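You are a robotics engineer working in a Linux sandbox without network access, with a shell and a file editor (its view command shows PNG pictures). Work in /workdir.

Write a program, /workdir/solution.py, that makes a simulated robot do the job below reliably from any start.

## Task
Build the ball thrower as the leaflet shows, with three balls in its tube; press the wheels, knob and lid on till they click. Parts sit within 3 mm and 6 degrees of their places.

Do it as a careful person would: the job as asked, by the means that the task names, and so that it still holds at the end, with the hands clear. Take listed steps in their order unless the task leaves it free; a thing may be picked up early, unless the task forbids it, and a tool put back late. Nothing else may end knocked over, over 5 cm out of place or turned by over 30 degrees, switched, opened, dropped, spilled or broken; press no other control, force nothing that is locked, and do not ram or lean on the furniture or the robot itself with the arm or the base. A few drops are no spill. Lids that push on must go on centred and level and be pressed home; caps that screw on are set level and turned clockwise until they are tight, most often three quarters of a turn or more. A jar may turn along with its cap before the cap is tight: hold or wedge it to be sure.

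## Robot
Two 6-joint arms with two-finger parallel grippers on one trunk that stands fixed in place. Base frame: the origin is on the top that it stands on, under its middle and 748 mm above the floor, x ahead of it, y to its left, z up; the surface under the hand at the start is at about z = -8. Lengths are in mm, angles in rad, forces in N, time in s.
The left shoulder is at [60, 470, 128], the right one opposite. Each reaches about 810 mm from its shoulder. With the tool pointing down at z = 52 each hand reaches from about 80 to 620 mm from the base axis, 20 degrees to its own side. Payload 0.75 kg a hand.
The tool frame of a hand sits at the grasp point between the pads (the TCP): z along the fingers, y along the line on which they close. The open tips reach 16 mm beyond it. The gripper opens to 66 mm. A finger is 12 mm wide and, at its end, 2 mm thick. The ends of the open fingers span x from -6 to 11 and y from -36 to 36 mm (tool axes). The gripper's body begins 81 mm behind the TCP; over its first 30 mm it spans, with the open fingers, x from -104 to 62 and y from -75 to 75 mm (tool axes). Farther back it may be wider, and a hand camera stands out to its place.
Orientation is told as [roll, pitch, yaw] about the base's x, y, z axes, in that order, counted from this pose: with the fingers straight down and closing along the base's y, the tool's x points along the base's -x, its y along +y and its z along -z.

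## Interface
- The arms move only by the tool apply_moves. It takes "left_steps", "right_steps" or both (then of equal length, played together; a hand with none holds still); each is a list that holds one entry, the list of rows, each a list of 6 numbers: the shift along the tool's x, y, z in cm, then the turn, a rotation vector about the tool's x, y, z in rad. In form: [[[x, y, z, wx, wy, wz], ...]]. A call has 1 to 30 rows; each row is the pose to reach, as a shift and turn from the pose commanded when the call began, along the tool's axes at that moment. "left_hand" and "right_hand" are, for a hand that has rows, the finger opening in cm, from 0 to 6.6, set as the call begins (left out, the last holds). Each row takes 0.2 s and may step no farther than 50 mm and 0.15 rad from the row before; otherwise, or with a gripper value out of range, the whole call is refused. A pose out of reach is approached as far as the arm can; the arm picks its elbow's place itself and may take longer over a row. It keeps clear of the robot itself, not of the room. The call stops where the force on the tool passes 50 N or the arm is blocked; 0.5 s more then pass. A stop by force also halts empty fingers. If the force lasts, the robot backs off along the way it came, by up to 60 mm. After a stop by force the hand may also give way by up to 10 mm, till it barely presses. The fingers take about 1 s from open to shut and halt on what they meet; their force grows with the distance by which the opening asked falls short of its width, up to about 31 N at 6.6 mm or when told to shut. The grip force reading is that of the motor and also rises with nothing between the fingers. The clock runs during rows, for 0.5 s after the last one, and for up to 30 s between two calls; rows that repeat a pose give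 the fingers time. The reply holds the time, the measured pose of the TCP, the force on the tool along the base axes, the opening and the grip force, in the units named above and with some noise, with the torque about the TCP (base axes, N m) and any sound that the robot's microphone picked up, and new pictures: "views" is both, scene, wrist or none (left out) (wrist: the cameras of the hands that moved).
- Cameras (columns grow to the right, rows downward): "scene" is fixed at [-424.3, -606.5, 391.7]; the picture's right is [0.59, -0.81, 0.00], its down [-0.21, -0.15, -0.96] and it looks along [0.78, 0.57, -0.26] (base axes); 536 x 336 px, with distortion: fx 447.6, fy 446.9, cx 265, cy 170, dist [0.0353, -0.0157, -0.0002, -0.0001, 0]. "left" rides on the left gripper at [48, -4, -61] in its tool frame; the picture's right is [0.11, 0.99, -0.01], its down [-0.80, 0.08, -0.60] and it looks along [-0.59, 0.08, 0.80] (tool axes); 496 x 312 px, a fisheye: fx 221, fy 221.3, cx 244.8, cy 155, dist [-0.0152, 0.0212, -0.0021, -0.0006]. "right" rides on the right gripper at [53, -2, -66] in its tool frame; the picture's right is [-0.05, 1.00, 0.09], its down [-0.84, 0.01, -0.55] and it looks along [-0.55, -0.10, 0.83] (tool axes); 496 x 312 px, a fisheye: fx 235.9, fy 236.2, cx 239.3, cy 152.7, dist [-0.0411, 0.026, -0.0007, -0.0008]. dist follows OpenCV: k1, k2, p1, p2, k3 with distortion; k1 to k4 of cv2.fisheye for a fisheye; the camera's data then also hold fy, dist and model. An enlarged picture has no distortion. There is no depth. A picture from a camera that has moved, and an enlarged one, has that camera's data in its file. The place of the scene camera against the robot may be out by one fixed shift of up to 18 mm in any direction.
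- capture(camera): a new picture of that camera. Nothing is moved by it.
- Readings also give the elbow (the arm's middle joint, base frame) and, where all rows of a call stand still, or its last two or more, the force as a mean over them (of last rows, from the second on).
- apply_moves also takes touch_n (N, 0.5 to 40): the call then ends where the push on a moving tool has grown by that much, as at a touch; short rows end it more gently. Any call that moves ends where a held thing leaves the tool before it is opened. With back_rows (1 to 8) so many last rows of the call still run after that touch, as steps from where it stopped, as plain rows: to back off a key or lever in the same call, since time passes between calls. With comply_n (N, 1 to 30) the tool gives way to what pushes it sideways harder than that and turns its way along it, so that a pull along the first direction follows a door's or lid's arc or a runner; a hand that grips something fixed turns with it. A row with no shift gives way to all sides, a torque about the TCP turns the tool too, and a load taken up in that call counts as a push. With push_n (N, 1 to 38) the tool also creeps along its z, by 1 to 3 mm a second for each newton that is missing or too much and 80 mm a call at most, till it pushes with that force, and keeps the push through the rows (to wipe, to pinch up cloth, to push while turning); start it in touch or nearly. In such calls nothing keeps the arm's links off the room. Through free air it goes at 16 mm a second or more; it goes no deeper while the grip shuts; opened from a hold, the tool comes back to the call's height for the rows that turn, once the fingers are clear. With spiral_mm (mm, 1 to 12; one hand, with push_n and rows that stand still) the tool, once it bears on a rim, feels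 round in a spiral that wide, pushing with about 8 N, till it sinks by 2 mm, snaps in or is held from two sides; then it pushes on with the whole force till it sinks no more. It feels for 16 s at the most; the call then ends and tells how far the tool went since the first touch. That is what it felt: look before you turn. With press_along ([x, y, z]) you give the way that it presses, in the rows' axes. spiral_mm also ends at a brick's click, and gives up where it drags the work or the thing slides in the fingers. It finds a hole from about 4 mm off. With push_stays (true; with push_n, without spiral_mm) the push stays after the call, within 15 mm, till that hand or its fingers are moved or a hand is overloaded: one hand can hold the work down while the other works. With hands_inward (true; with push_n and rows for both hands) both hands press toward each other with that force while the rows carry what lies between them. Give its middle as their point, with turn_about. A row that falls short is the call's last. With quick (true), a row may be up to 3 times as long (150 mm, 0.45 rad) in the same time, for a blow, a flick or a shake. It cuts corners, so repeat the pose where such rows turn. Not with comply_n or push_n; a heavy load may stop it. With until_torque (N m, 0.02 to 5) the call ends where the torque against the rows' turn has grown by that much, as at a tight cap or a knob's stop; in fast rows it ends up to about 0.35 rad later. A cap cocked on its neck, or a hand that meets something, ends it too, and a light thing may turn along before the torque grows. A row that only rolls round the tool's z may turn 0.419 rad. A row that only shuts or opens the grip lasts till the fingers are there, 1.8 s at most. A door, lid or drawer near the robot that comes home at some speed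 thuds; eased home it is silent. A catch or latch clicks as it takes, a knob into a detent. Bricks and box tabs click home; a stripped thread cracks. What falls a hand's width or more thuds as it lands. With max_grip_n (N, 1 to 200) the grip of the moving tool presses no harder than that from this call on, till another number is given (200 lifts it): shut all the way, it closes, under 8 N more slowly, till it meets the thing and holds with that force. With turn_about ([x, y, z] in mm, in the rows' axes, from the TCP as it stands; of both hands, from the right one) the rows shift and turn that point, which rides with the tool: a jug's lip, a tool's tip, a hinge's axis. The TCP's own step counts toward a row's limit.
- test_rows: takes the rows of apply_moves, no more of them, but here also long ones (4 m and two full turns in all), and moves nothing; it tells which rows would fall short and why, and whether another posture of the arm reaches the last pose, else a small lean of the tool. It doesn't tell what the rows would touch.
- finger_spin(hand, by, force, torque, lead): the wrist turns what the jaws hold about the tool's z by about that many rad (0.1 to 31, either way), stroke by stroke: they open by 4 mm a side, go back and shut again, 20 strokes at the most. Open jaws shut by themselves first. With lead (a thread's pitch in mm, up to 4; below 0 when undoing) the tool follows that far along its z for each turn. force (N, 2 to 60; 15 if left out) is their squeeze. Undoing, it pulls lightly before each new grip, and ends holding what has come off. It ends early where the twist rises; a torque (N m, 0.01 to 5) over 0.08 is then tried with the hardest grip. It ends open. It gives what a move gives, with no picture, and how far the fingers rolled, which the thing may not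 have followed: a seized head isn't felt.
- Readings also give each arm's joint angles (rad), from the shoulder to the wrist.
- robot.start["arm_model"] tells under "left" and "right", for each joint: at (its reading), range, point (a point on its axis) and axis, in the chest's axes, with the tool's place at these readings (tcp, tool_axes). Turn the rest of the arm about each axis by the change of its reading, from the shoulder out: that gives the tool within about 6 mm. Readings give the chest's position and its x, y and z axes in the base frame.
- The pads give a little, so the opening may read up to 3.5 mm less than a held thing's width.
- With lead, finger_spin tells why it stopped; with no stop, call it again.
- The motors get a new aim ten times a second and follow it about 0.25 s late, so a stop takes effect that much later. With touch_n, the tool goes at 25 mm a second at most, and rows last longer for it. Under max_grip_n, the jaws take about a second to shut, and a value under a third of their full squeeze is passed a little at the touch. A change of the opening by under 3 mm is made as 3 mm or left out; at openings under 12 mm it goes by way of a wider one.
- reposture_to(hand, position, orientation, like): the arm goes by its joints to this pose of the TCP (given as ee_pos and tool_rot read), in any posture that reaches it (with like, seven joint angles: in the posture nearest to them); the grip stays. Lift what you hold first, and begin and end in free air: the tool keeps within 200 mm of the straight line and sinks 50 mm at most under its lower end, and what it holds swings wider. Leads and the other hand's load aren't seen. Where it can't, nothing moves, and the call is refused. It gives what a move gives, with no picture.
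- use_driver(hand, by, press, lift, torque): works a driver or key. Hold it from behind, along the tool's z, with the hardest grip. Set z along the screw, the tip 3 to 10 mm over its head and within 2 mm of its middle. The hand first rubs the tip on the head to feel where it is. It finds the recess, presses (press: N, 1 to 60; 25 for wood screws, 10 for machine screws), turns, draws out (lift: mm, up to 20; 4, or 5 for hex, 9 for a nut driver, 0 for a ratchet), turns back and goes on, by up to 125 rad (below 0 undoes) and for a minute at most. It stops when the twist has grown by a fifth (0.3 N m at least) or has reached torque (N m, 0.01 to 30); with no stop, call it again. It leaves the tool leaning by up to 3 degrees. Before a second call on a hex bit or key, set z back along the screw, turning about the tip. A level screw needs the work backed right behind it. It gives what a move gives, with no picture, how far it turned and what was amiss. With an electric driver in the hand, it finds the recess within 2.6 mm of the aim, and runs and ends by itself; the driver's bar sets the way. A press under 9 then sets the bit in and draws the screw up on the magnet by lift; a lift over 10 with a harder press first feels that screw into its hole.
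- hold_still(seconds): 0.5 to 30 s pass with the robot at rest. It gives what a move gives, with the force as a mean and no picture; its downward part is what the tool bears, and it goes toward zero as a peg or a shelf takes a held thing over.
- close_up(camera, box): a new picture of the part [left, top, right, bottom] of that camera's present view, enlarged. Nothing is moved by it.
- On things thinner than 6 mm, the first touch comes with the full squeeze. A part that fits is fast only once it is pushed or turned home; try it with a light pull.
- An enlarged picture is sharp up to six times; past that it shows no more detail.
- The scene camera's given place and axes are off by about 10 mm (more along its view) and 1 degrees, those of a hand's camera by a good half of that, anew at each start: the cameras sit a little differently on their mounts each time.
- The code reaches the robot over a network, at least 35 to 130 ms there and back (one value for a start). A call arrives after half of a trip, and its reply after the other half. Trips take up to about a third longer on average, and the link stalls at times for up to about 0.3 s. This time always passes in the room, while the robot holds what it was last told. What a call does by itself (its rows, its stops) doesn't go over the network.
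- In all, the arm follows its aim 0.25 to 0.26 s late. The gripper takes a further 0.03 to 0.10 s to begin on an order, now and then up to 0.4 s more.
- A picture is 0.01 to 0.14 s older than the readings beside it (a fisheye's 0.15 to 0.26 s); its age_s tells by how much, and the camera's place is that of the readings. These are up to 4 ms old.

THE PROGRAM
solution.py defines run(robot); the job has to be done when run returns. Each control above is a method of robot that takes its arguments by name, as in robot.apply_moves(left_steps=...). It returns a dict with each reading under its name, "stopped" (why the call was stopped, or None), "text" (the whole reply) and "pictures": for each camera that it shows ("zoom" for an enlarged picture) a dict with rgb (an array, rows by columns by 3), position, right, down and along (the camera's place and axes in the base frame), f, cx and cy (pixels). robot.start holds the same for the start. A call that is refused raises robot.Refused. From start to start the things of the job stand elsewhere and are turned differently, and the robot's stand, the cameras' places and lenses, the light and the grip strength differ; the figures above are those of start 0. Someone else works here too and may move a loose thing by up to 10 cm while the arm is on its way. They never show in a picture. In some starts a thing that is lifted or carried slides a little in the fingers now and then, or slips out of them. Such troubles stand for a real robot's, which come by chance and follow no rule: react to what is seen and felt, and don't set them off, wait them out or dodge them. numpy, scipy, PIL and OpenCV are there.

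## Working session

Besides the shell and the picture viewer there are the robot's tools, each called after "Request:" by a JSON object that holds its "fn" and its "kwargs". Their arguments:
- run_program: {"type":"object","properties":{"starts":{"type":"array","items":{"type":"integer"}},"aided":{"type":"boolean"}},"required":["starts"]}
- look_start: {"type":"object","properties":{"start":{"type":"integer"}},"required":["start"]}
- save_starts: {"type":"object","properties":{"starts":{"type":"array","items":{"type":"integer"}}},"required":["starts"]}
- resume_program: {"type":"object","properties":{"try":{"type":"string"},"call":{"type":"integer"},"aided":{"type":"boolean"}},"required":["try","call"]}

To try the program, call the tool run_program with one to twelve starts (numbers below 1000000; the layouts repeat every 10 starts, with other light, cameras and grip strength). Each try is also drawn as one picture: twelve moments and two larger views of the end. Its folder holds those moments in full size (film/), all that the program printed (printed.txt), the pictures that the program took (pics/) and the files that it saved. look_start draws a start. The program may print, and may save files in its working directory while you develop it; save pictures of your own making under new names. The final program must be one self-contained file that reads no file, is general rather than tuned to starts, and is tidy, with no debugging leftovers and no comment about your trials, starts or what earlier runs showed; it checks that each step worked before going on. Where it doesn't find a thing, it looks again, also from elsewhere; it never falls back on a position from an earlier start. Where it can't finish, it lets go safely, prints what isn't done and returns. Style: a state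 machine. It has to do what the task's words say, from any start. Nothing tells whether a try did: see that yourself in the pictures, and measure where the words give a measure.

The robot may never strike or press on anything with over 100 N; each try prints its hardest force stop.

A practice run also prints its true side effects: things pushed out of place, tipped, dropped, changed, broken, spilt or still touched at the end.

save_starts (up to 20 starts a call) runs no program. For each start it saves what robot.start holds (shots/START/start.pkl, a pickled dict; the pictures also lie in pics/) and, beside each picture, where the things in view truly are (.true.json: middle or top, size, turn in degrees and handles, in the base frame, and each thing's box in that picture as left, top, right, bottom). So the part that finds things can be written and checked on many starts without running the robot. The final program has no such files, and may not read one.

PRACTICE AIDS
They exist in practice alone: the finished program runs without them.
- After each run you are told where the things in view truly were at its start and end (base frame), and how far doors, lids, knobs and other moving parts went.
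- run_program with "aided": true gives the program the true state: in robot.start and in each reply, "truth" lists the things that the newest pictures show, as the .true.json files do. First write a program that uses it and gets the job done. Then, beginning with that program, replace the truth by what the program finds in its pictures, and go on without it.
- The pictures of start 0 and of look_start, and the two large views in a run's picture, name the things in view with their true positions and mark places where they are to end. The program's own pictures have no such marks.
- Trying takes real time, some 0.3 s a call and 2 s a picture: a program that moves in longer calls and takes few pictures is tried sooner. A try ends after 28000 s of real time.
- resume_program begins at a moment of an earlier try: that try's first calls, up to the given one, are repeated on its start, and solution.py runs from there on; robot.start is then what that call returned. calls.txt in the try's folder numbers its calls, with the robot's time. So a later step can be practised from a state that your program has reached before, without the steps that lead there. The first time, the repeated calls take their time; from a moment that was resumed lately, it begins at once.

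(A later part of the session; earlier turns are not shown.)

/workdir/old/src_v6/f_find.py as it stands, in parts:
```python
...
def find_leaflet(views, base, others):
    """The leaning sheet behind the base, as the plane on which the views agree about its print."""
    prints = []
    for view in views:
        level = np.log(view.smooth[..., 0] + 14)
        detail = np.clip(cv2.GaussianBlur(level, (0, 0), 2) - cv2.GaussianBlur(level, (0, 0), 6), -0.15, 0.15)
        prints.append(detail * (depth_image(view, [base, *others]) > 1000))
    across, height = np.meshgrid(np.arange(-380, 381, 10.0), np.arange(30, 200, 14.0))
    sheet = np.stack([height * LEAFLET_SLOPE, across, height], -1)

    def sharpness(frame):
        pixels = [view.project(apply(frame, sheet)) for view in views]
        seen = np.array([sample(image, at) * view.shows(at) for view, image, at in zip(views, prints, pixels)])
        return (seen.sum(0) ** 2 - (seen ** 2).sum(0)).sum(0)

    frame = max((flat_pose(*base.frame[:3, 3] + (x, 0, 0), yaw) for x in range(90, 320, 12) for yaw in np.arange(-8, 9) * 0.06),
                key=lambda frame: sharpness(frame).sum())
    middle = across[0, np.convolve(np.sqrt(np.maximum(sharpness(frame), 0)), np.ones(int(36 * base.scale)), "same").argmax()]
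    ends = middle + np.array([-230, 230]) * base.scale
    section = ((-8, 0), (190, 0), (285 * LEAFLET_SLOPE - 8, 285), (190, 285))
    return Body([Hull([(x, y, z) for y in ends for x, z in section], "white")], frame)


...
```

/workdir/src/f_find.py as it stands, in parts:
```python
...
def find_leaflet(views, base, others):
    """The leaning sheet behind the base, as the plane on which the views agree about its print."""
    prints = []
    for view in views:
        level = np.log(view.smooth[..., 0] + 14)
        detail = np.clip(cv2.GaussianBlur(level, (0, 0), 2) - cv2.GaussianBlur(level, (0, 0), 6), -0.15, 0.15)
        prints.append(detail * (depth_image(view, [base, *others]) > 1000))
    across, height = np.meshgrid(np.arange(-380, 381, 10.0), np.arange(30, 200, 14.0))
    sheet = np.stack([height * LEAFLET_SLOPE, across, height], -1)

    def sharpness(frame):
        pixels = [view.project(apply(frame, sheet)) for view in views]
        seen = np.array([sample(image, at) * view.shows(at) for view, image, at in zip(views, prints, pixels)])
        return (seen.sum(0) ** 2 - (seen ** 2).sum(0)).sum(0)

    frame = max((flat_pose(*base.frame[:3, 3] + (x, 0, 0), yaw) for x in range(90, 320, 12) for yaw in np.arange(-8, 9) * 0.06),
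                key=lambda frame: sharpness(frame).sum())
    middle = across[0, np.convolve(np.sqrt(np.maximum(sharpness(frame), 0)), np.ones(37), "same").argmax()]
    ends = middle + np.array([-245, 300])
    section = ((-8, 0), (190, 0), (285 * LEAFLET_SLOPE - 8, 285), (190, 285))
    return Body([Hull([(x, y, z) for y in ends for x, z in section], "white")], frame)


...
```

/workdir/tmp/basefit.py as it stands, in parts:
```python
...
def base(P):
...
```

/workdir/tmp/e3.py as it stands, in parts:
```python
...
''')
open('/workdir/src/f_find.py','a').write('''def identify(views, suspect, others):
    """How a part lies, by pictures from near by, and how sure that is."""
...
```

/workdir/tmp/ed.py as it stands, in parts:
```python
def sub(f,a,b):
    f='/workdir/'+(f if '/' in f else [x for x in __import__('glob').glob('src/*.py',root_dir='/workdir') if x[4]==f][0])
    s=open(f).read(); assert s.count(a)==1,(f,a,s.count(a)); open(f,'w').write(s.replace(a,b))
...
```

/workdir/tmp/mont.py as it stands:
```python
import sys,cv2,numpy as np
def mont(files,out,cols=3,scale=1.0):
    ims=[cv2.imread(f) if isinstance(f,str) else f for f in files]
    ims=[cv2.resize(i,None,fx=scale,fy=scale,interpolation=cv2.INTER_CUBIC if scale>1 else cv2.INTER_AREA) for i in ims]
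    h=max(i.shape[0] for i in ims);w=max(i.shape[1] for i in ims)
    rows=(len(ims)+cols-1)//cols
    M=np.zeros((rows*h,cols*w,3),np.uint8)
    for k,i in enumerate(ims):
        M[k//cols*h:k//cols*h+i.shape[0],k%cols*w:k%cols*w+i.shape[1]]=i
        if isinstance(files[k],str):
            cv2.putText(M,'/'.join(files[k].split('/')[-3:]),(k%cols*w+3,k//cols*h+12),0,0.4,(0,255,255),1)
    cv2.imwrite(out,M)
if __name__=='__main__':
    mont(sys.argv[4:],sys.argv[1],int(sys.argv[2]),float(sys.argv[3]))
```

```bash
cd /workdir && cat src/c_kit.py src/d_kin.py src/e_arm.py
```

```text
# ---------------------------------------------------------------- the kit, at the scale of a 40 mm ball

DECK = 30.0
LEAFLET_SLOPE = 0.566
PINCH = np.array([1.0, 0.0, 9.0])
TIPS = np.array([2.0, 0.0, 16.0])


def base_solids():
    signs = list(itertools.product((-1, 1), repeat=2))
    plate = Hull([(sx * (128.3 + r * np.cos(a)), sy * (93.2 + r * np.sin(a)), z) for sx, sy in signs
                  for a in (0, np.pi / 4, np.pi / 2) for z, r in ((2.4, 3), (5.5, 6.1), (26.9, 6.1), (DECK, 3))], "blue")
    outlet = Hull([(x, 20.9 * np.cos(a), 83.7 + 20.9 * np.sin(a)) for a in np.arange(20) * np.pi / 10
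                   for x in (-58, -56.7)], "black")
    solids = [plate, outlet, box(-88, 0, 62, 62, 25, 108, "blue", 3.1), collar(-88, 0, 25.6, 108, 125, 4.35),
              Lathe([(22.8, 108, "mirror"), (22.8, 108.3, "mirror"), (0, 108.3)], -88, 0),
              box(-75, 66, 60, 28, 29, 30.3, "brown"),
              Lathe([(6.8, DECK, "steel"), (6.8, 33.5, "steel"), (3, 33.5, "steel"), (3, 44.6, "steel"), (0, 44.6)], -20, -68)]
    solids += fence(10, 0, 121, 35.1, DECK, 38.1, 3.2) + fence(100.7, 0, 35.6, 41, DECK, 38.4, 3.2)
    solids += fence(-90, -70, 49, 28.9, DECK, 39.7, 3.2)
    for side in (-1, 1):
        solids += fence(40, side * 87, 31, 9, DECK, 40.4, 3.2) + [collar(40, side * 47, 17.8, DECK, 47.2, 3.65)]
    return solids


BASE_BULK = [box(0, 0, 269, 198.6, 2, DECK, "blue"), box(-88, 0, 62, 62, DECK, 108, "blue"),
             Lathe([(30, 108, "black"), (30, 125, "black"), (23, 125, "mirror"), (0, 125)], -88, 0)]


def finger_tips(opening):
    """The front part of both fingers in the tool's frame, as exactly as the camera sees it."""
    sections = ((16, (-3.2, 6.86), (0.5, 2.13)), (-30, (-18.68, 16.44), (4.47, 21.04)))
    return [Hull([(x, side * (opening / 2 + y), z) for z, xs, ys in sections for x in xs for y in ys], "finger")
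            for side in (-1, 1)]


def finger_covers(opening):
    """Both fingers whole, a little too large: what they hide is never matched."""
    sections = ((17, (-5, 8), (-0.5, 3.5)), (-30, (-21, 18), (3, 22)), (-50, (-28, 24), (4, 24)), (-75, (-25, 25), (5, 23)))
    return [Hull([(x, side * (opening / 2 + y), z) for z, xs, ys in sections for x in xs for y in ys], "finger")
            for side in (-1, 1)]


@functools.lru_cache(None)
def hand_points(opening):
    """Points over the outside of the hand, in the tool's frame."""
    fingers = [(x, side * (opening / 2 + y), z) for side in (-1, 1)
               for z, xs, ys in ((16, (-4, 7), (0, 3)), (2, (-8, 10), (1, 8)), (-14, (-13, 0, 13), (15,)),
                                 (-30, (-19, 0, 17), (21,)), (-50, (-28, 0, 24), (5, 24)))
               for x in xs for y in ys]
    blocks = (((-22, 22), range(-75, 76, 25), (-72,)), ((42, 64), (-18, 18), (-60,)), ((-110, -85, -60), (-25, 0, 25), (-90,)),
              ((-110, -35, 62), (-35, 35), (-130,)), ((-35, 35), (-75, 75), (-105,)), ((-40, 40), (-40, 40), (-170, -220)))
    return np.array(fingers + [point for block in blocks for point in itertools.product(*block)], float)


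def disc(radius, height, bevel, paint, underside=()):
    return Lathe([*underside, (radius, 0, paint), (radius, height - bevel, paint), (radius - bevel, height, paint), (0, height)])


class Kind:
    """A kind of part.

    grips: points to pinch, each with the yaws of the hand that suit it.
    marks: paints by which it is found, each at a height, of a width and in a ring of a radius.
    rests: for each other face that it can lie on, the way from there up to its middle.
    pivots: further grips for turning it over, each a point, a turn of the hand and a width.
    """

    def __init__(self, name, size, symmetry, solids, grips, marks, rests=(), pivots=(), creases=False):
        self.name, self.size, self.solids, self.pivots = name, np.array(size, float), solids, list(pivots)
        self.grips = [(point, UP * yaw, np.abs(turn(UP * yaw)[:, 1]) @ size) for point, yaws in grips for yaw in yaws]
        self.marks, self.creases, paint = marks, creases, marks[0][0]
        self.rests, self.round = np.array([UP * size[2] / 2, *rests]), symmetry == ROUND
        self.turns = np.array([flat_pose(0, 0, 0, 2 * np.pi * n / symmetry) for n in range(symmetry)])
        self.bulk = [disc(size[0] / 2, size[2], 1, paint) if self.round else box(0, 0, *size[:2], 0, size[2], paint)]

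    def poses(self, spot, rest, scale, step):
        """The distinct poses, a step of yaw apart, in which it rests on this face at a spot."""
        tipped = pose(spot + UP * norm(rest) * scale, unit(np.cross(rest + (1e-6, 0, 0), UP)) * np.arccos(unit(rest)[2]))
        span = 2 * np.pi if norm(rest[:2]) else step if self.round else 2 * np.pi / len(self.turns)
        return [nudged(tipped, np.r_[0, 0, 0, UP * yaw]) @ pose(-self.rests[0] * scale) for yaw in np.arange(0, span, step)]


ROUND = 24
ALONG, ACROSS = (0.0,), (np.pi / 2,)
CHUTE = Kind("chute", (120, 34, 38.5), 2,
             [Hull([(x, y, z) for x in (-60, 60) for y, z in ((0, 0), (side, 0), (side, 38.5), (0, 31.2))], "white")
              for side in (-17, 17)],
             [((x, 0, 22), ALONG) for x in (0, -20, 20)], [("white", 34, 34, 0)], [(60, 0, 0), (0, 17, 0), (0, 0, -19.2)],
             [((20, 0, 19.2), (side * np.pi / 2, 0, 0), 38.5) for side in (-1, 1)], creases=True)
MOTOR = Kind("motor", (35, 35, 60), ROUND,
             [Lathe([(0, 0, "steel"), (17.3, 0, "steel"), (17.3, 20.3, "black"), (17.3, 34.8, "steel"), (17.3, 38.2, "steel"),
                     (15.8, 39.7, "steel"), (7.9, 39.7, "brass"), (7.9, 42.8, "brass"), (3.9, 42.8, "steel"),
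                     (3.9, 60, "steel"), (0, 60)])],
             [((0, 0, 31), ALONG)], [("black", 28, 24, 14), ("brass", 42, 14, 0)], [(17.3, 0, 0)], creases=True)
WHEEL = Kind("wheel", (56, 56, 18), ROUND,
             [Lathe([(0, -0.2, "black"), (5.4, -0.2, "white"), (17, -0.2, "green"), (26.1, 0, "green"), (28, 1.9, "green"),
                     (28, 16.1, "green"), (26.1, 18, "green"), (17, 18.2, "white"), (5.4, 18.2, "black"), (0, 18.2)])],
             [((0, 0, 10.5), ALONG)], [("green", 14, 20, 23)], [(28, 0, 0)])
RAMP = Kind("ramp", (32, 39.5, 54), 1,
            [Hull([(x, y, z) for y in (-19.7, 19.7) for x, z in ((-16, 0), (16, 0), (16, 54.2), (12.2, 54), (-16, 30.8))],
                  "orange")],
            [((2, 0, 25), (0, np.pi)), ((0, 0, 20), (np.pi / 2, -np.pi / 2))], [("orange", 25, 50, 0)],
            [(16, 0, 0), (-16, 0, 0), (0, 19.7, 0), (0, -19.7, 0), (8.3, 0, -10.1)], creases=True)
GUARD = Kind("guard", (30, 182, 87), 2,
             [box(0, 0, 30, 182, 80, 87, "red", 1.2)] + [box(0, y, 30, 8, 0, 81, "red", 1.2) for y in (-87, 87)],
             [((0, y, 78), ACROSS) for y in (0, -25, 25)], [("red", 84, 45, 0)], [(15, 0, 0), (0, 0, -43.5)],
             [((0, y, 34), (0, 0, 0), 8) for y in (-87, 87)])
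KNOB = Kind("knob", (28, 28, 20), ROUND, [disc(14, 20, 1.8, "white", [(0, 0, "black"), (3.2, 0, "white")])],
            [((0, 0, 11), ALONG)], [("white", 19, 28, 0)], [(14, 0, 0), (0, 0, -10)])
BATTERY = Kind("battery", (48, 28, 52), 2,
               [box(0, 0, 48, 28, 0, 52, "black", 2),
                Hull([(sx * x, sy * y, z) for sx in (-1, 1) for sy in (-1, 1) for x, y in ((24.2, 12.2), (22.2, 14.2))
                      for z in (36.5, 43.5)], "yellow")],
               [((0, 0, 34), ALONG + ACROSS), ((-13, 0, 34), ALONG), ((13, 0, 34), ALONG)],
               [("black", 50, 40, 0), ("yellow", 40, 14, 20)], [(24, 0, 0), (0, 14, 0), (0, 0, -26)])
TUBE = Kind("tube", (49, 49, 130), ROUND,
            [Lathe([(24.4, 0, "glass"), (24.4, 21.5, "ring"), (24.4, 26, "glass"), (24.4, 104, "ring"), (24.4, 108.5, "glass"),
                    (24.4, 130)])],
            [((0, 0, 112), ALONG)], [("ring", 106, 5, 24.4), ("ring", 24, 5, 24.4)], [(24.4, 0, 0)])
BALL = Kind("ball", (40, 40, 40), ROUND, [Sphere(20, "yellow")], [((0, 0, 20), ALONG)], [("yellow", 28, 40, 0)])
LID = Kind("lid", (57, 57, 18.3), ROUND, [disc(28.5, 18.3, 1.6, "blue", [(0, 15, "blue"), (24.7, 15, "blue"), (24.7, 0, "blue")])],
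           [((0, 0, 10.5), ALONG)], [("blue", 14, 57, 0)], [(28.5, 0, 0), (0, 0, -9.2)])
HOLDER = Kind("holder", (210, 52, 14), 2, [box(0, 0, 198, 50, 0, 8, "wood")], [], [("wood", 8, 60, 0)])

STAND = Body([disc(54, 55, 1, "steel"),
              Hull([(x + lean, y, z) for lean, z in ((0, 0), (-70, 450)) for x in (-60, 28) for y in (-28, 28)], "steel")]
             + [solid for y in (-470, 470)
                for solid in (box(10, y, 304, 204, -20, 2, "black"), box(15, y, 235, 146, 0, 68, "black"),
                              Lathe([(52, 0, "black"), (52, 150, "black"), (0, 150)], 60, y))], np.eye(4))


class Step:
    """One part to fit: its seat on the base, how far above it is let go, how far above that it first touches."""

    def __init__(self, kind, seat, entry, clicks=False, fall=0.0):
        self.kind, self.seat, self.entry, self.clicks, self.fall = kind, np.array(seat, float), entry, clicks, fall
        self.fast, self.doubted = not clicks, False


def leaflet_steps():
    return ([Step(CHUTE, (10, 0, DECK), 8)]
            + [Step(MOTOR, (40, y, DECK), 17) for y in (47, -47)]
            + [Step(WHEEL, (40, y, 73.3), 16.5, clicks=True) for y in (47, -47)]
            + [Step(RAMP, (101.3, 0, DECK), 8.5), Step(GUARD, (40, 0, DECK), 10.5),
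               Step(KNOB, (-20, -68, 33.5), 11, clicks=True), Step(BATTERY, (-90, -70, DECK), 10), Step(TUBE, (-88, 0, 108), 17)]
            + [Step(BALL, (-88, 0, z), 6, fall=233 - z) for z in (108, 148, 188)]
            + [Step(LID, (-88, 0, 223), 15, clicks=True)])


# ---------------------------------------------------------------- kinematics and calibration

JOINTS = [0, 1, 3, 4, 5, 6]


def read_pose(reply, hand):
    roll, pitch, yaw = reply[hand + "_tool_rot"]
    frame = pose(reply[hand + "_ee_pos"])
    frame[:3, :3] = turn((0, 0, yaw)) @ turn((0, pitch, 0)) @ turn((roll, 0, 0)) @ np.diag([-1.0, 1.0, -1.0])
    return frame


def tool_pose(position, yaw, lean=0.0):
    """The tool pointing down, its camera behind it as seen along yaw, its tips leaning ahead."""
    return pose(position, (0, 0, yaw)) @ pose(vector=(0, np.pi - lean, 0))


class Chain:
    """One arm's geometry, with the errors of its joint readings and the true place of its camera."""

    def __init__(self, start, hand):
        model = start["arm_model"][hand]
        points = np.array(model["point"] + [model["tcp"]]) + np.round(start["chest position"])
        self.shoulder = points[1]
        self.upper, self.fore, self.wrist = norm(points[[3, 5, 7]] - points[[1, 3, 5]])
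        zero = (self.angles(read_pose(start, hand)) - np.array(start[hand + "_joint angles"])[JOINTS]) * (0, 1, 1, 0, 1, 0)
        self.low, self.high = np.array(model["range"])[JOINTS].T + zero
        self.low[2] = 0.2
        self.offsets = np.zeros(6)
        self.mount = inverse(read_pose(start, hand)) @ View(start["pictures"][hand]).told

    def frames(self, angles):
        frame, found = pose(self.shoulder), []
        for angle, axis, length in zip(angles, (2, 1, 1, 2, 1, 2), (0, self.upper, self.fore, 0, 0, self.wrist)):
            found.append((frame[:3, 3], frame[:3, axis]))
            frame = frame @ pose(vector=np.eye(3)[axis] * angle)
            frame[:3, 3] += frame[:3, 2] * length
        return frame, found

    def tool(self, angles):
        return self.frames(angles)[0]

    def jacobian(self, angles, point):
        origins, axes = (np.array(column) for column in zip(*self.frames(angles)[1]))
        return np.r_[np.cross(axes, point - origins).T, axes.T]

    def angles(self, tool):
        """Joint angles for one pose or a stack of poses; beyond reach the elbow comes out straight."""
        wrist = tool[..., :3, 3] - tool[..., :3, 2] * self.wrist - self.shoulder
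        swing = np.arctan2(wrist[..., 1], wrist[..., 0])
        bend = np.arccos(np.clip((norm(wrist) ** 2 - self.upper ** 2 - self.fore ** 2) / (2 * self.upper * self.fore), -1, 1))
        lift = (np.arctan2(norm(wrist[..., :2]), wrist[..., 2])
                - np.arctan2(self.fore * np.sin(bend), self.upper + self.fore * np.cos(bend)))
        level = np.stack([-np.sin(swing), np.cos(swing), 0 * swing], -1)
        along = np.stack([np.sin(lift + bend) * np.cos(swing), np.sin(lift + bend) * np.sin(swing), np.cos(lift + bend)], -1)
        rest = np.stack([np.cross(level, along), level, along], -2) @ tool[..., :3, :3]
        return np.stack([swing, lift, bend, np.arctan2(rest[..., 1, 2], rest[..., 0, 2]),
                         np.arccos(np.clip(rest[..., 2, 2], -1, 1)), np.arctan2(rest[..., 2, 1], -rest[..., 2, 0])], -1)

    def readings(self, tool):
        return self.angles(tool) - self.offsets

    def leeway(self, tool):
        """How far, in rad, a true pose keeps from the joints' limits and from a straight wrist."""
        angles = self.readings(tool)
        return np.minimum(np.minimum(angles - self.low, self.high - angles).min(-1), angles[..., 4] - 0.25)

    def within_reach(self, tool):
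        """The pose, drawn toward the shoulder as far as the arm's length demands."""
        wrist = tool[:3, 3] - tool[:3, 2] * self.wrist - self.shoulder
        spare = np.sqrt(max((0.98 * (self.upper + self.fore)) ** 2 - wrist[2] ** 2, 0)) - norm(wrist[:2])
        return shifted(tool, unit(wrist * (1, 1, 0)) * min(spare, 0))

    def line(self, start, goal, stride):
        """Joint readings along a straight line, turning the way that the joints allow."""
        first, last = self.angles(start), self.angles(goal)
        swept = sum(norm(gap(*(self.tool(first + (last - first) * (n + end) / 4) for end in (0, 1)))[3:]) for n in range(4))
        count = int(max(norm(gap(goal, start)[:3]) / stride, swept / 0.085)) + 1
        shares = np.arange(1, count + 1)[:, None] / count
        frames = np.array([self.tool(angles) for angles in first + (last - first) * shares])
        frames[:, :3, 3] = start[:3, 3] + (goal[:3, 3] - start[:3, 3]) * shares
        return np.clip(self.readings(frames), self.low + 0.06, self.high - 0.06)

    def find_camera(self, picture, opening):
        """Places the camera on the hand by where the fingers appear in its picture."""
        view = View(picture, self.mount)
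        fingers = Body(finger_tips(opening), np.eye(4))
        outline = Outline(view, fingers, density=10)
        grid = np.arange(-20, 21, 2.0)
        shifts = np.array(list(itertools.product(grid, grid[3:-3], grid)))
        pixels = view.project(outline.local + shifts[:, None])
        outward = 4 * outline.across * np.sign(outline.change[:, :1])
        contrast = np.log((view.colours(pixels + outward).max(-1) + 15) / (view.colours(pixels - outward).max(-1) + 15))
        fingers.frame = pose(shifts[contrast.clip(-0.7, 0.7).mean(1).argmax()])
        fit = Fit([view], fingers, stiffness(7, 0.006), spans=(6, 4, 3, 2, 2), anchor=np.eye(4))
        if fit.share > 0.5:
            self.mount = inverse(fingers.frame) @ self.mount
        return fit.share > 0.5


class Shot(View):
    """A picture of a hand's camera, with the joint readings that it was taken at."""

    def __init__(self, picture, chain, read, opening):
        super().__init__(picture)
        self.chain, self.read = chain, read
        self.fingers = [Body(finger_covers(opening))]
        self.place()

    def place(self):
        self.fingers[0].frame = self.chain.tool(self.read + self.chain.offsets)
        self.frame = self.fingers[0].frame @ self.chain.mount


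class Sighting:
    """The base's pose in one camera's frame, per unit of its scale."""

    def __init__(self, view, base, fit):
        self.chain, self.angles = view.chain, view.read
        self.relative = inverse(view.frame) @ base.frame
        self.relative[:3, 3] /= base.scale
        spread = np.linalg.inv(fit.information + stiffness(100, 1)) + np.linalg.inv(stiffness(0.5, 0.003))
        self.weight = np.linalg.inv(spread)


def calibrate(chains, sightings, base):
    """Fits joint errors, camera mounts and the base's place and scale to all sightings; gives each one's misfit."""
    tolerance = np.r_[[0.025, 0.015, 0.015, 0.05, 0.03, 0.05, 1.0, 0.7, 1.5, 0.005, 0.005, 0.005] * len(chains),
                      200, 200, 200, 1, 0.3]
    total = np.zeros(len(tolerance))
    for attempt in range(8):
        matrix, pull, misfits = np.diag(tolerance ** -2), -total / tolerance ** 2, []
        for sighting in sightings:
            chain, first = sighting.chain, 12 * chains.index(sighting.chain)
            tool = chain.tool(sighting.angles + chain.offsets)
            camera = tool @ chain.mount
            seen = camera @ sighting.relative
            lever = seen[:3, 3] - camera[:3, 3]
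            seen[:3, 3] = camera[:3, 3] + lever * base.scale
            rows = np.zeros((6, len(tolerance)))
            rows[:, first:first + 6] = chain.jacobian(sighting.angles + chain.offsets, seen[:3, 3])
            rows[:3, first + 6:first + 9] = rows[3:, first + 9:first + 12] = tool[:3, :3]
            rows[:3, first + 9:first + 12] = np.cross(tool[:3, :3].T, lever * base.scale).T
            rows[[0, 1, 2, 5], [-5, -4, -3, -2]] = -1
            rows[:3, -1] = lever
            error = gap(base.frame, seen)
            misfits.append(np.sqrt(error @ sighting.weight @ error / 6))
            weight = sighting.weight / (1 + (misfits[-1] / max(2.0, 100 / 3 ** attempt)) ** 2)
            matrix, pull = matrix + rows.T @ weight @ rows, pull + rows.T @ weight @ error
        step = np.linalg.solve(matrix, pull)
        total += step
        for chain, own in zip(chains, step[:-5].reshape(-1, 12)):
            chain.offsets, chain.mount = chain.offsets + own[:6], nudged(chain.mount, own[6:])
        base.frame, base.scale = nudged(base.frame, np.r_[step[-5:-2], 0, 0, step[-2]]), base.scale + step[-1]
    return np.array(misfits)


# ---------------------------------------------------------------- moving a soft arm

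SLACK = np.array([2.8, 10.5, 5.5, 1.0, 1.5, 2.0]) / 1000
SPRING = np.array([67.0, 330.0, 240.0, 65.0, 110.0, 10.0]) * 1000
SAG = np.array([0, -0.01, 0, 0, 0, 0])
WIDE = 66.0


class Trouble(Exception):
    """A step did not work."""


class Arm:
    """Drives one arm by true poses. A joint rests short of its aim by its slack, plus a bias that is learnt on the way."""

    def __init__(self, robot, hand):
        self.robot, self.hand, self.chain = robot, hand, Chain(robot.start, hand)
        self.side, self.clicks, self.shunned, self.idle_load = np.sign(self.chain.shoulder[1]), 0, [], 1.5
        self.note(robot.start)
        self.restart()

    def note(self, reply):
        self.reply = reply
        self.read = self.chain.angles(read_pose(reply, self.hand))
        self.opening, self.load = reply[self.hand + "_grip_width"], reply[self.hand + "_force"][2]
        heard = "".join(line for line in reply.get("text", "").splitlines() if line.startswith("heard"))
        self.clicks += "snap" in heard or "click" in heard

    def restart(self):
        self.target, self.aim, self.bias, self.way = self.read, self.read, SAG.copy(), np.zeros(6)

    @property
    def angles(self):
        return self.read + self.chain.offsets

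    @property
    def tool(self):
        return self.chain.tool(self.angles)

    def touches(self, force=3.5):
        return self.load > self.idle_load + force

    def rows(self, aims):
        steps = [inverse(self.chain.tool(self.aim)) @ self.chain.tool(aim) for aim in aims]
        return {self.hand + "_steps": [[np.r_[step[:3, 3] / 10, turn_vector(step[:3, :3])].tolist() for step in steps]]}

    def play(self, aims, **options):
        path = [self.aim]
        for aim in aims:
            step = gap(self.chain.tool(aim), self.chain.tool(path[-1]))
            path += list(np.linspace(path[-1], aim, int(max(norm(step[:3]) / 42, norm(step[3:]) / 0.12)) + 2)[1:])
        for first in range(1, len(path), 20):
            batch = path[first:first + 20]
            self.note(self.robot.apply_moves(**self.rows(batch), **options))
            self.aim = batch[-1]
            if self.reply["stopped"] or "out of reach" in self.reply["text"] or np.abs(self.aim - self.read).max() > 0.2:
                self.restart()
                raise Trouble(f"the {self.hand} arm stopped: {self.reply['stopped'] or 'out of reach'}")

    def crowding(self, tool, opening):
        """The cost of a pose so near the arm's own foot that the robot may refuse it."""
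        if STAND.distance(apply(tool, hand_points(opening))).min() > 55:
            return 0
        if abs(self.opening - opening) > 3:
            self.grip(opening)
        for margin, cost in ((14, 0), (9, 3), (4, 12)):
            nearer = shifted(tool, margin * unit((self.chain.shoulder - tool[:3, 3]) * (1, 1, 0)))
            aims = [self.chain.readings(raised(nearer, height)) + SAG for height in (110, -6)]
            text = self.robot.test_rows(**self.rows(aims))["text"]
            if "body" not in text and "no clear posture" not in text:
                return cost
        return np.inf

    def glide(self, targets):
        """Passes through these joint readings and rests at the last."""
        aims, mark, self.target = [], self.target, targets[-1]
        for target in targets:
            moved = np.abs(target - mark) > 0.0012
            self.way, mark = np.where(moved, np.sign(target - mark), self.way), np.where(moved, target, mark)
            aims.append(target + self.bias + self.way * SLACK)
        self.play(aims + aims[-1:])

    def move(self, *goals, stride=30.0):
        """Goes through free air on straight lines, and on again where it has come to rest off the last goal."""
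        for _ in range(3):
            starts, self.target = (self.tool,) + goals, self.read
            self.glide(np.vstack([self.chain.line(start, goal, stride) for start, goal in zip(starts, goals)]))
            if self.load > 12:
                return
            self.bias, self.idle_load, goals = self.bias + self.target - self.read, max(self.load, 1.5), goals[-1:]
            if norm(gap(self.tool, goals[0])[:3]) < 5:
                return

    def grip(self, opening, rows=4):
        self.play([self.aim] * rows, **{self.hand + "_hand": min(opening, WIDE) / 10})

    def pinch(self, width):
        """Closes a little farther at each try, till the fingers just hold a thing that a firm grip would dent."""
        for opening in np.arange(width - 0.5, width - 7, -0.4):
            self.grip(width + 4, 2)
            with contextlib.suppress(Trouble):
                self.grip(opening, 1)
            if np.mean([self.robot.hold_still(seconds=0.5)[self.hand + "_grasp_force"] for _ in range(5)]) > 0.7:
                return

    def look(self):
        self.play([self.aim])
        return Shot(self.robot.capture(camera=self.hand)["pictures"][self.hand], self.chain, self.read, self.opening)

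    def miss(self, goal, point):
        """How far a point that rides with the tool lies from its place at the goal: x, y, z and yaw."""
        return np.r_[apply(self.tool, point) - apply(goal, point), gap(self.tool, goal)[5]]

    def trim(self, point, miss):
        """Lets the wrist make up for this sideways miss of the point."""
        slopes = self.chain.jacobian(self.angles, apply(self.tool, point))[[0, 1, 5], 3:]
        self.bias[3:] -= np.clip(np.linalg.solve(slopes, miss[[0, 1, 3]]), -0.01, 0.01)

    def sink(self, goal, *heights):
        self.glide([self.chain.readings(raised(goal, height)) for height in heights])

    def hover(self, goal, point, height):
        """Comes down to this height over the goal, so that every joint has taken up its slack for the way on."""
        self.move(raised(goal, height + 8), stride=12)
        for attempt in range(7):
            self.sink(goal, height + 8, height + 8, height + 4, height)
            miss = self.miss(goal, point)
            if self.touches() or (norm(miss[:2]) < 0.8 + 0.1 * attempt and abs(miss[2]) < 2):
                return
            self.bias = self.bias + 0.6 * (self.target - self.read)

    def lower(self, goal, point, entry, floor, force=3.5):
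        """Feels its way down to the floor, most gently near the entry; gives the point's height over the goal."""
        height = entry + 3
        while True:
            height = max(height - (2.5 if height > entry - 4 else 5), min(floor, height - 2))
            self.sink(goal, height)
            above = self.miss(goal, point)[2]
            if above < floor + 2 or above - height > (2.5 if self.touches(force) else 24):
                return above

    def push(self, goal, point, force):
        """Aims at the goal as if a load of this force bore up on the point."""
        angles = self.chain.angles(goal)
        self.target = angles - self.chain.offsets
        aim = self.target + self.bias + self.way * SLACK - force * self.chain.jacobian(angles, apply(goal, point))[2] / SPRING
        self.play([(self.aim + aim) / 2, aim, aim])
```

```bash
cd /workdir && cat tmp/t18.py tmp/dev.py tmp/ed.py tmp/tail_log.py; ls tmp; ls runs | tail -30
```

```text
from dev import *
from multiprocessing import Pool
def one(name):
    r=Run(name);shots,b,T=r.survey(0);t=[t for t in T if 'leaflet' in t['name']][0];L=find_leaflet(shots,b.block,b.parts());c=L.solids[0].corners
    m=L.local(np.array(t['centre']));w=max(t['size'][:2])
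    return '%s s%.2f size %s z%s yaw err %.1f  spare ends %.0f %.0f  front %.0f'%(name[-2:],b.scale,t['size'],t['foot_top_z'],np.degrees(yaw_of(L.frame))-t['yaw']-90,m[1]-w/2-c[:,1].min(),c[:,1].max()-m[1]-w/2,m[0]+8-m[2]*LEAFLET_SLOPE)
if __name__=='__main__':
    for l in Pool(2).imap(one,[d.split('/')[-1] for a in sys.argv[1:] for d in sorted(glob.glob('/workdir/runs/'+a+'*'))]): print(l.replace('.0,',',').replace('.0]',']'),flush=True)
import os
os.environ['OMP_NUM_THREADS']='1';os.environ['OPENBLAS_NUM_THREADS']='1'
import glob,sys,pickle,time,json,os
sys.path.insert(0,'/workdir/tmp')
from mont import mont
for _f in sorted(glob.glob('/workdir/src/[a-y]_*.py')): exec(compile(open(_f).read(),_f,'exec'))
np.set_printoptions(precision=2,suppress=True,linewidth=200)
def draw(view,bodies,others=(),z=2,density=3,crop=None):
    im=cv2.resize(np.clip(view.rgb,0,255).astype(np.uint8)[:,:,::-1],None,fx=z,fy=z,interpolation=cv2.INTER_CUBIC)
    allp=[]
    for b in bodies:
        o=Outline(view,b,[x for x in list(bodies)+list(others) if x is not b],density)
        P=(view.project(b.world(o.local))+.5)*z-.5;allp.append(P)
        for p,e in zip(P,o.either):
            cv2.circle(im,(int(p[0]*16),int(p[1]*16)),12,(255,0,255) if e else (0,255,255),-1,cv2.LINE_AA,4)
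    if crop and len(allp[0]):
        P=allp[0];c=(P.min(0)+P.max(0))/2;h=max((P.max(0)-P.min(0)).max()/2+10*z,40)
        im=cv2.resize(cv2.getRectSubPix(im,(int(2*h),int(2*h)),tuple(map(float,c))),(crop,crop),interpolation=cv2.INTER_AREA)
    return im
def tframe(t): return flat_pose(t['centre'][0],t['centre'][1],t['foot_top_z'][0],np.radians(t['yaw']))
from scipy.spatial.transform import Rotation as Ro
def toolpose(r,h):
    T=np.eye(4);T[:3,:3]=Ro.from_euler('xyz',r[h+'_tool_rot']).as_matrix()@np.diag([-1,1,-1.]);T[:3,3]=r[h+'_ee_pos'];return T
def paramfit(build,P,items,free,spans,sig=3.,verbose=True,density=5):
    """items: dicts with views, body, prior, anchor, others, arg"""
    P=dict(P);P0=dict(P)
    for span in spans:
        n=len(free);H=np.eye(n)/sig**2;g=np.array([(P0[k]-P[k])/sig**2 for k in free]);back=[];cache={};allr=[]
        for it in items:
            arg=it.get('arg',())
            if arg not in cache: cache[arg]=(build(P,*arg),[build({**P,k:P[k]+1e-6} ,*arg) for k in free])
            S,SP=cache[arg];b=it['body'];b.solids=S;A=[];B=[];sh=[];st=[]
            for vi,v in enumerate(it['views']):
                o=Outline(v,b,it['others'][vi] if 'others' in it else (),density)
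                if len(o.local)<5: continue
                sp=density*max(norm(v.eye-b.frame[:3,3]),60)/v.focal[0]/b.scale;le=b.local(v.eye)
                pts=b.world(o.local);px=v.project(pts)
                slope=np.einsum('nkc,nc->nk',v.project(pts[:,None]+.01*np.eye(3))-px[:,None],o.across)/.01
                E0=[s.edges(le,sp)[0] for s in S];cols=[]
                for Sp in SP:
                    E=[]
                    for s0,s,e0 in zip(S,Sp,E0):
                        same=all(np.array_equal(getattr(s,a,0),getattr(s0,a,0)) for a in('corners','rings','origin','radius'))
                        e=e0 if same else s.edges(le,sp)[0]
                        E.append(e if e.shape==e0.shape else e0)
                    d=(np.vstack(E)[o.index]-o.local)/1e-6;d[norm(d)>50]=0
                    cols.append(((d*b.scale@b.frame[:3,:3].T)*slope).sum(1))
                A.append(np.c_[slope,np.cross(pts-b.frame[:3,3],slope)]);B.append(np.array(cols).T);s_,t_=o.search(px,span);sh.append(s_);st.append(t_)
            if not A: continue
            A=np.vstack(A);B=np.vstack(B);sh=np.concatenate(sh);st=np.concatenate(st)
            w=np.clip((st-1)/6,0,1)/(1+(sh/max(.8,.5*span))**2)**2/max(1,.3*span)**2;allr.append(sh[st>3])
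            Haa=A.T@(A*w[:,None])+it['prior'];Hab=A.T@(B*w[:,None]);ga=A.T@(w*sh)+it['prior']@gap(it['anchor'],b.frame)
            Hi=np.linalg.inv(Haa);H+=B.T@(B*w[:,None])-Hab.T@Hi@Hab;g+=B.T@(w*sh)-Hab.T@Hi@ga;back.append((b,Hi,Hab,ga))
        d=np.linalg.solve(H,g)
        for k,x in zip(free,d): P[k]+=x
        for b,Hi,Hab,ga in back: b.frame=nudged(b.frame,Hi@(ga-Hab@d))
        allr=np.concatenate(allr)
        if verbose: print(span,'med',np.median(np.abs(allr)).round(3),'in1',(np.abs(allr)<1).mean().round(3),flush=True)
    sd=np.sqrt(np.diag(np.linalg.inv(H)))
    print(', '.join(f'{k}={P[k]:.2f}'+(f'(±{s:.1f})' if s>.15 else '') for k,s in zip(free,sd)))
    for it in items: it['body'].solids=build(P,*it.get('arg',()))
    return P
KINDS={k.name:k for k in(CHUTE,MOTOR,WHEEL,RAMP,GUARD,KNOB,BATTERY,TUBE,BALL,LID,HOLDER)}
def kind_of(name):
    return BATTERY if 'battery' in name else KINDS.get(name.split()[-1])
class FakeArm:
    def __init__(s,c,h): s.chain,s.hand,s.shunned=c,h,[]
    def crowding(s,*a): return 0
class Run:
    def __init__(s,name):
        s.dir=glob.glob(f'/workdir/runs/{name}')[0];s.S,s.start=pickle.load(open(s.dir+'/log.pkl','rb'))
        s.chains={h:Chain(s.start,h) for h in('left','right')}
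        caps=[int(l.split()[0]) for l in open(s.dir+'/calls.txt') if 'capture' in l]
        fs=sorted([f for f in glob.glob(s.dir+'/pics/*.png') if '/000_' not in f],key=lambda f:int(os.path.basename(f).split('_')[0]))
        s.files=dict(zip([c-caps[-1]+s.S[-1]['n'] for c in caps[::-1]],fs[::-1]))
        for d in s.S: s.chains[d['hand']].offsets,s.chains[d['hand']].mount=d['offsets'],d['mount']
    def shot(s,d):
        v=Shot({**d['pic'],'rgb':cv2.imread(s.files[d['n']])[:,:,::-1]},s.chains[d['hand']],d['read'],d['opening']);v.n=d['n'];return v
    def bench(s,d):
        b=Bench([FakeArm(c,h) for h,c in s.chains.items()]);b.base.frame,b.base.scale=d['base'],d['scale'];b.fitted=leaflet_steps()[:d['done']];th=None
        for n,f,me in d['loose']:
            b.loose.append(Thing(KINDS[n],f,b.scale));th=b.loose[-1] if me else th
        return b,th
    def survey(s,rnd=0):
        D=[d for d in s.S if d['state']=='survey' and d['round']==rnd];nxt=s.S[min([d is D[-1] for d in s.S].index(True)+1,len(s.S)-1)]
        T={(t['name'],tuple(t['centre'])):t for d in D for t in d['truth'] or []}
        return [s.shot(d) for d in D],s.bench(nxt)[0],list(T.values())
def sub(f,a,b):
    f='/workdir/'+(f if '/' in f else [x for x in __import__('glob').glob('src/*.py',root_dir='/workdir') if x[4]==f][0])
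    s=open(f).read(); assert s.count(a)==1,(f,a,s.count(a)); open(f,'w').write(s.replace(a,b))
def between(f,a,b,new):
    f='/workdir/'+(f if '/' in f else [x for x in __import__('glob').glob('src/*.py',root_dir='/workdir') if x[4]==f][0])
    s=open(f).read(); assert s.count(a)==1,(f,a,s.count(a)); i=s.index(a); j=s.index(b,i+1) if b else len(s); open(f,'w').write(s[:i]+new+s[j:])


# ======== development only: logging ========
import pickle,time,traceback
np.set_printoptions(precision=1,suppress=True,linewidth=250)
LOGF=open('log.txt','w');DEV=dict(n=0,job=None,truth={},shots=[],pic=0,state='',fit=None,snaps=[])
def fmt(x):
    if isinstance(x,np.ndarray): return '['+' '.join(fmt(float(v)) for v in x.ravel())+']'
    if isinstance(x,float): return ('%.1f'%x).replace('0.','.') if abs(x)<1 else '%.1f'%x if abs(x)<20 else '%.0f'%x
    return str(x)
def log(*a): print(DEV['n'],*map(fmt,a),file=LOGF,flush=True)
def mrad(g): return np.r_[g[:3],g[3:]*1000]
def snap(name,view,bodies,others=()):
    z=2;im=cv2.resize(np.clip(view.rgb,0,255).astype(np.uint8)[:,:,::-1],None,fx=z,fy=z,interpolation=cv2.INTER_CUBIC)
    for b in bodies:
        o=Outline(view,b,[x for x in list(bodies)+list(others) if x is not b],4)
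        for p,e in zip((view.project(b.world(o.local))+.5)*z-.5,o.either): cv2.circle(im,(int(p[0]*16),int(p[1]*16)),12,(255,0,255) if e else (0,255,255),-1,cv2.LINE_AA,4)
    cv2.imwrite(f'd{view.n:04d}_{name}.jpg',im,[1,85])
class Spy:
    def __init__(s,r): s.r=r;s.start=r.start;s.Refused=r.Refused
    def __getattr__(s,name):
        def f(**k):
            r=getattr(s.r,name)(**k);DEV['n']+=1;DEV['last']=r
            txt=[l for l in r['text'].split('\n') if l and not l.startswith(('left_','right_','t:','chest','left j','right j'))]
            if txt and name=='apply_moves': log('  TEXT',DEV['state'],txt)
            for t in r.get('truth') or []:
                if 'leaflet' in t['name']: continue
                old=DEV['truth'].setdefault(t['name'],[]);c=np.array(t['centre']);j=DEV['job']
                if j and j.held is not None and j.thing.kind.name in t['name'].split()[-1:]+['battery'*('battery' in t['name'])]:
                    d=c-apply(j.arm.tool@j.held,UP*j.thing.kind.size[2]/2*j.thing.scale)
                    if norm(d)<25: DEV['heldtruth']=(j.arm.tool[:3,:3].T@d,t['tilt']);continue
                if j and j.thing and j.thing.kind.name in t['name'].split()[-1:]+['battery'*('battery' in t['name'])] and DEV['state'] in('grasp','seat','press','check','set_down'):
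                    if DEV['state'] in('press','check') or j.held is None: old.append(c)
                    continue
                if not any(norm(c-o)<6 for o in old):
                    if len(old)>={'wheel motor':2,'green throwing wheel':2,'yellow practice ball':3}.get(t['name'],1) and DEV['state'] not in('check',): log('  MOVED',t['name'],c,'tilt',t['tilt'],'from',min(old,key=lambda o:norm(c-o)))
                    old.append(c)
            return r
        return f
def wrap_(cls,name,after=None,before=None):
    old=getattr(cls,name)
    def new(s,*a,**k):
        if before: before(s,*a,**k)
        r=old(s,*a,**k)
        if after: after(s,r,*a,**k)
        return r
    setattr(cls,name,new)
def _look(s,r):
    j=DEV['job'];r.n=DEV['n'];p=dict(DEV['last']['pictures'][s.hand]);p['rgb']=None
    DEV['shots'].append(dict(n=r.n,hand=s.hand,pic=p,read=r.read,opening=s.opening,truth=DEV['last'].get('truth'),state=DEV['state'],offsets=s.chain.offsets,mount=s.chain.mount,round=j.rounds,
        base=j.bench.base.frame,scale=j.bench.scale,done=len(j.bench.fitted),loose=[(t.kind.name,t.frame,t is j.thing) for t in j.bench.loose],held=j.held))
wrap_(Arm,'look',_look)
wrap_(Arm,'lower',lambda s,r,g,p,e,f,**k:log('  lower',s.miss(g,p)*(1,1,1,1000),'entry',float(e),'F',float(s.load)))
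wrap_(Arm,'push',lambda s,r,g,p,f:log('  push',f,s.miss(g,p)[:3],np.array(s.reply[s.hand+'_force'])) if f>=25 else None)
wrap_(Bench,'plan',lambda s,r,*a:log('plan %.1f'%r[0],len(r[1])) if r[0]>3 else None)
wrap_(Job,'work_down',lambda s,r,g,p:log('  work',float(DEV['n']-DEV['n0']),r,'above',s.thing.frame[2,3]-DEV['seat'][2,3],np.array(s.arm.reply[s.arm.hand+'_force'])),lambda s,*a:DEV.update(n0=DEV['n']+1))
wrap_(Arm,'crowding',lambda s,r,t,o:log('  crowding',r,t[:3,3]) if r else None)
_match=match
def match(views,kind,frames,*a,**k):
    DEV['quiet']=True;r=_match(views,kind,frames,*a,**k);DEV['quiet']=False
    if DEV['state']=='approach': log('  match',gap(r[1].frame,frames[0])*(1,1,1,0,0,1000),'%.2f'%r[0])
    return r
_swing=find_swing
def find_swing(shot,thing,tool,others):
    DEV['quiet']=True;r=_swing(shot,thing,tool,others);DEV['quiet']=False;g=gap(r.frame,thing.frame);R=tool[:3,:3].T
    log('  SWING',R@g[:3],R@g[3:]*1000,'%.2f'%r.share);return r
wrap_(SocketSearch,'best',lambda s,r:DEV.update(guess=r))
wrap_(Job,'sight_seat',lambda s,r:DEV.update(seat=r))
def _letgo(s):
    if DEV['state']=='seat': g=gap(s.arm.tool@s.held,DEV['seat']);R=s.arm.tool[:3,:3].T;B=s.bench.base.frame[:3,:3].T;log(' SEATED',s.thing.kind.name,'tool',R@g[:3],'base',B@g[:3],g[3:]*1000)
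wrap_(Job,'let_go',before=_letgo)
def _fit0(s,views,body,*a,**k): s.f0=body.frame
def _fit(s,r,views,body,prior,others=(),*a,**k):
    if DEV['state'] in('survey','search') or len(views)!=1 or DEV.get('quiet'): return
    R=views[0].fingers[0].frame[:3,:3].T;g=gap(body.frame,s.f0);name=body.kind.name if isinstance(body,Thing) else 'base'
    log('  fit',name,R@g[:3],R@g[3:]*1000,'%.2f'%s.share,s.count,'agree %.2f'%agreement(views,body,others) if name!='base' else '',*(DEV.pop('heldtruth',())))
    if name!='base': snap(DEV['state']+'_'+name,views[0],[body],others)
wrap_(Fit,'__init__',_fit,_fit0)
def _enter(name):
    def f(s,*a): DEV['state']=name
    return f
for _n in('survey','search','choose','approach','grasp','set_down','seat','press','check','recover','finish'): wrap_(Job,_n,before=_enter(_n))
wrap_(Job,'survey',lambda s,r:log('SURVEY %.3f'%s.bench.scale,s.bench.base.frame[:3,3],*[t.kind.name+fmt(t.middle) for t in s.bench.loose]))
wrap_(Job,'choose',lambda s,r:log('==',s.thing.kind.name,s.arm.hand,'relay '+fmt(s.place[:3,3]) if s.place is not None else '','lean %.2f'%np.arccos(-s.hold.frame[2,2]),'fallen'*bool(s.thing.fallen),'t',time.time()-DEV['t0']) if r==s.approach else None)
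_identify=identify
def identify(views,suspect,table,others):
    r=_identify(views,suspect,table,others);t=r[1];name=t.kind.name
    tr=[x for d in DEV['shots'][-len(views):] for x in d['truth'] or [] if name in x['name'].split()[-1:]+['battery'*('battery' in x['name'])]]
    x=min(tr,key=lambda x:norm(t.middle-x['centre']),default=None)
    log(' IDENT',name,len(views),'%.2f'%r[0],t.middle,'up',t.frame[2,:3],'propped'*t.propped,'true',*((t.middle-x['centre'],x['tilt']) if x else ()))
    DEV.setdefault('idents',[]).append(dict(n=[v.n for v in views],kind=name,frame=suspect.frame,propped=suspect.propped,found=t.frame,score=r[0],truth=x))
    snap('ident_'+name,views[-1],[t],others);pickle.dump(DEV['idents'],open('idents.pkl','wb'))
    return r
wrap_(Arm,'pinch',lambda s,r,w:log('  pinch',float(w),float(s.opening),'calls',DEV['n']-DEV['n0']),lambda s,w:DEV.update(n0=DEV['n']))
wrap_(Job,'tick_off',lambda s,r,t:log(' HOME',t.kind.name) if DEV['state']=='choose' else None)
_print=print
def print(*a,**k):
    _print(*a,**k)
    if 'file' not in k: log('PRINT',DEV['state'],*a)
    if 'file' not in k and isinstance(a[-1],Exception) and not isinstance(a[-1],Trouble): log(traceback.format_exc())
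def run(robot):
    DEV['t0']=time.time();DEV['job']=Job(Spy(robot))
    try: DEV['job'].run()
    finally:
        st={k:v for k,v in robot.start.items()};pickle.dump((DEV['shots'],st),open('log.pkl','wb'));log('END',time.time()-DEV['t0'])
B.pkl
B3.pkl
F.pkl
ballw.py
basefit.py
basefit2.py
basefit3.py
cache
cal.pkl
cal10.pkl
cal13.pkl
cal2.py
cal20.pkl
cal21.pkl
cal22.pkl
cal23.pkl
cal25.pkl
cal26.pkl
cal27.pkl
cal28.pkl
cal29.pkl
cal4.pkl
calib.py
dev.py
drops.pkl
drops.py
e1.py
e2.py
e3.py
e4.py
e5.py
ed.py
fingerfit.py
fingerfit2.py
guard.pkl
h1.txt
h2.txt
held1.py
held2.py
held_015_start30.pkl
held_015_start35.pkl
init.pkl
kin.py
label.py
layouts.py
lefts.png
lg.sh
lid1.py
m.png
m1.py
meas.pkl
meas.py
mkresume.py
mont.py
o.png
o1.txt
o2.txt
partfit.py
plib.py
plot.py
press.py
rights.png
scenes.png
seated.py
settle.py
settle2.py
settle3.py
show.py
sq.sh
steps.py
stiff.py
sum.py
t1.py
t10.py
t11.py
t12.py
t13.py
t14.py
t15.py
t16.py
t17.py
t18.py
t2.py
t3.py
t4.py
t5.py
t6.py
t7.py
t8.py
t9.py
t9.txt
t_base.py
t_hint.py
t_leaf.py
t_pal.py
t_parts.py
t_poise.py
t_poise2.py
t_s.py
tail_ball.py
tail_drop.py
tail_exp.py
tail_exp2.py
tail_log.py
tail_poise.py
tail_probe.py
tail_res.py
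tail_step.py
tail_survey.py
track.py
021_start46
022_start46
023_start46
024_start55
025_start57
026_start55
027_start55
028_start46
029_start55
030_start52
031_start53
032_start60
032_start61
032_start62
032_start63
032_start64
032_start65
032_start66
032_start67
032_start68
032_start69
033_start69
034_start70
034_start71
034_start72
034_start73
034_start74
034_start75
034_start76
034_start77
```

```bash
cd /workdir && cp -r src old/src_v6 2>/dev/null; grep -n "ends = middle\|np.ones(int(36" src/f_find.py; cd tmp && python3 - <<'E'
from ed import *
s=open('/workdir/src/f_find.py').read()
if 'int(36 * base.scale)' in s:
    sub('f','np.ones(int(36 * base.scale))','np.ones(37)')
    sub('f','ends = middle + np.array([-230, 230]) * base.scale','ends = middle + np.array([-245, 300])')
s=open('t18.py').read()
s=s.replace("t=[t for t in T if 'leaflet' in t['name']][0];","t=[t for t in T if 'leaflet' in t['name']]\n    if not t: return name+' none'\n    t=t[0];")
open('t18.py','w').write(s)
E
cat t18.py; time python3 t18.py 032 034
```

```text
100:    middle = across[0, np.convolve(np.sqrt(np.maximum(sharpness(frame), 0)), np.ones(int(36 * base.scale)), "same").argmax()]
101:    ends = middle + np.array([-230, 230]) * base.scale
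from dev import *
from multiprocessing import Pool
def one(name):
    r=Run(name);shots,b,T=r.survey(0);t=[t for t in T if 'leaflet' in t['name']]
    if not t: return name+' none'
    t=t[0];L=find_leaflet(shots,b.block,b.parts());c=L.solids[0].corners
    m=L.local(np.array(t['centre']));w=max(t['size'][:2])
    return '%s s%.2f size %s z%s yaw err %.1f  spare ends %.0f %.0f  front %.0f'%(name[-2:],b.scale,t['size'],t['foot_top_z'],np.degrees(yaw_of(L.frame))-t['yaw']-90,m[1]-w/2-c[:,1].min(),c[:,1].max()-m[1]-w/2,m[0]+8-m[2]*LEAFLET_SLOPE)
if __name__=='__main__':
    for l in Pool(2).imap(one,[d.split('/')[-1] for a in sys.argv[1:] for d in sorted(glob.glob('/workdir/runs/'+a+'*'))]): print(l.replace('.0,',',').replace('.0]',']'),flush=True)
60 s1.07 size [395, 181, 249] z[-8, 242] yaw err 2.6  spare ends 66 84  front 32
61 s1.05 size [441, 202, 279] z[-4, 275] yaw err -1.6  spare ends 79 25  front 37
62 s0.95 size [411, 189, 260] z[-2, 257] yaw err -0.4  spare ends 61 73  front 29
63 s0.93 size [390, 179, 246] z[-5, 241] yaw err 1.6  spare ends 59 96  front 27
64 s1.01 size [391, 179, 247] z[-6, 241] yaw err -3.6  spare ends 83 71  front 29
65 s0.93 size [443, 203, 280] z[-4, 276] yaw err -1.4  spare ends 46 56  front 31
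66 s0.95 size [424, 194, 268] z[-2, 265] yaw err -1.2  spare ends 71 50  front 31
032_start67 none
68 s1.04 size [413, 189, 261] z[-5, 256] yaw err 0.0  spare ends 46 86  front 28
69 s0.99 size [418, 192, 264] z[-4, 260] yaw err 0.0  spare ends 59 68  front 33
70 s1.06 size [395, 181, 249] z[-8, 242] yaw err -0.9  spare ends 72 78  front 27
71 s1.05 size [441, 202, 279] z[-4, 275] yaw err -1.6  spare ends 79 25  front 37
72 s0.95 size [411, 189, 260] z[-2, 257] yaw err -0.4  spare ends 62 72  front 28
73 s0.93 size [390, 179, 246] z[-5, 241] yaw err 1.6  spare ends 59 96  front 28
74 s1.01 size [391, 179, 247] z[-6, 241] yaw err -3.6  spare ends 83 71  front 27
75 s0.93 size [443, 203, 280] z[-4, 276] yaw err -1.4  spare ends 35 67  front 30
76 s0.95 size [424, 194, 268] z[-2, 265] yaw err -1.2  spare ends 61 60  front 29
034_start77 none
real	0m13.393s
user	0m24.850s
sys	0m0.737s
```

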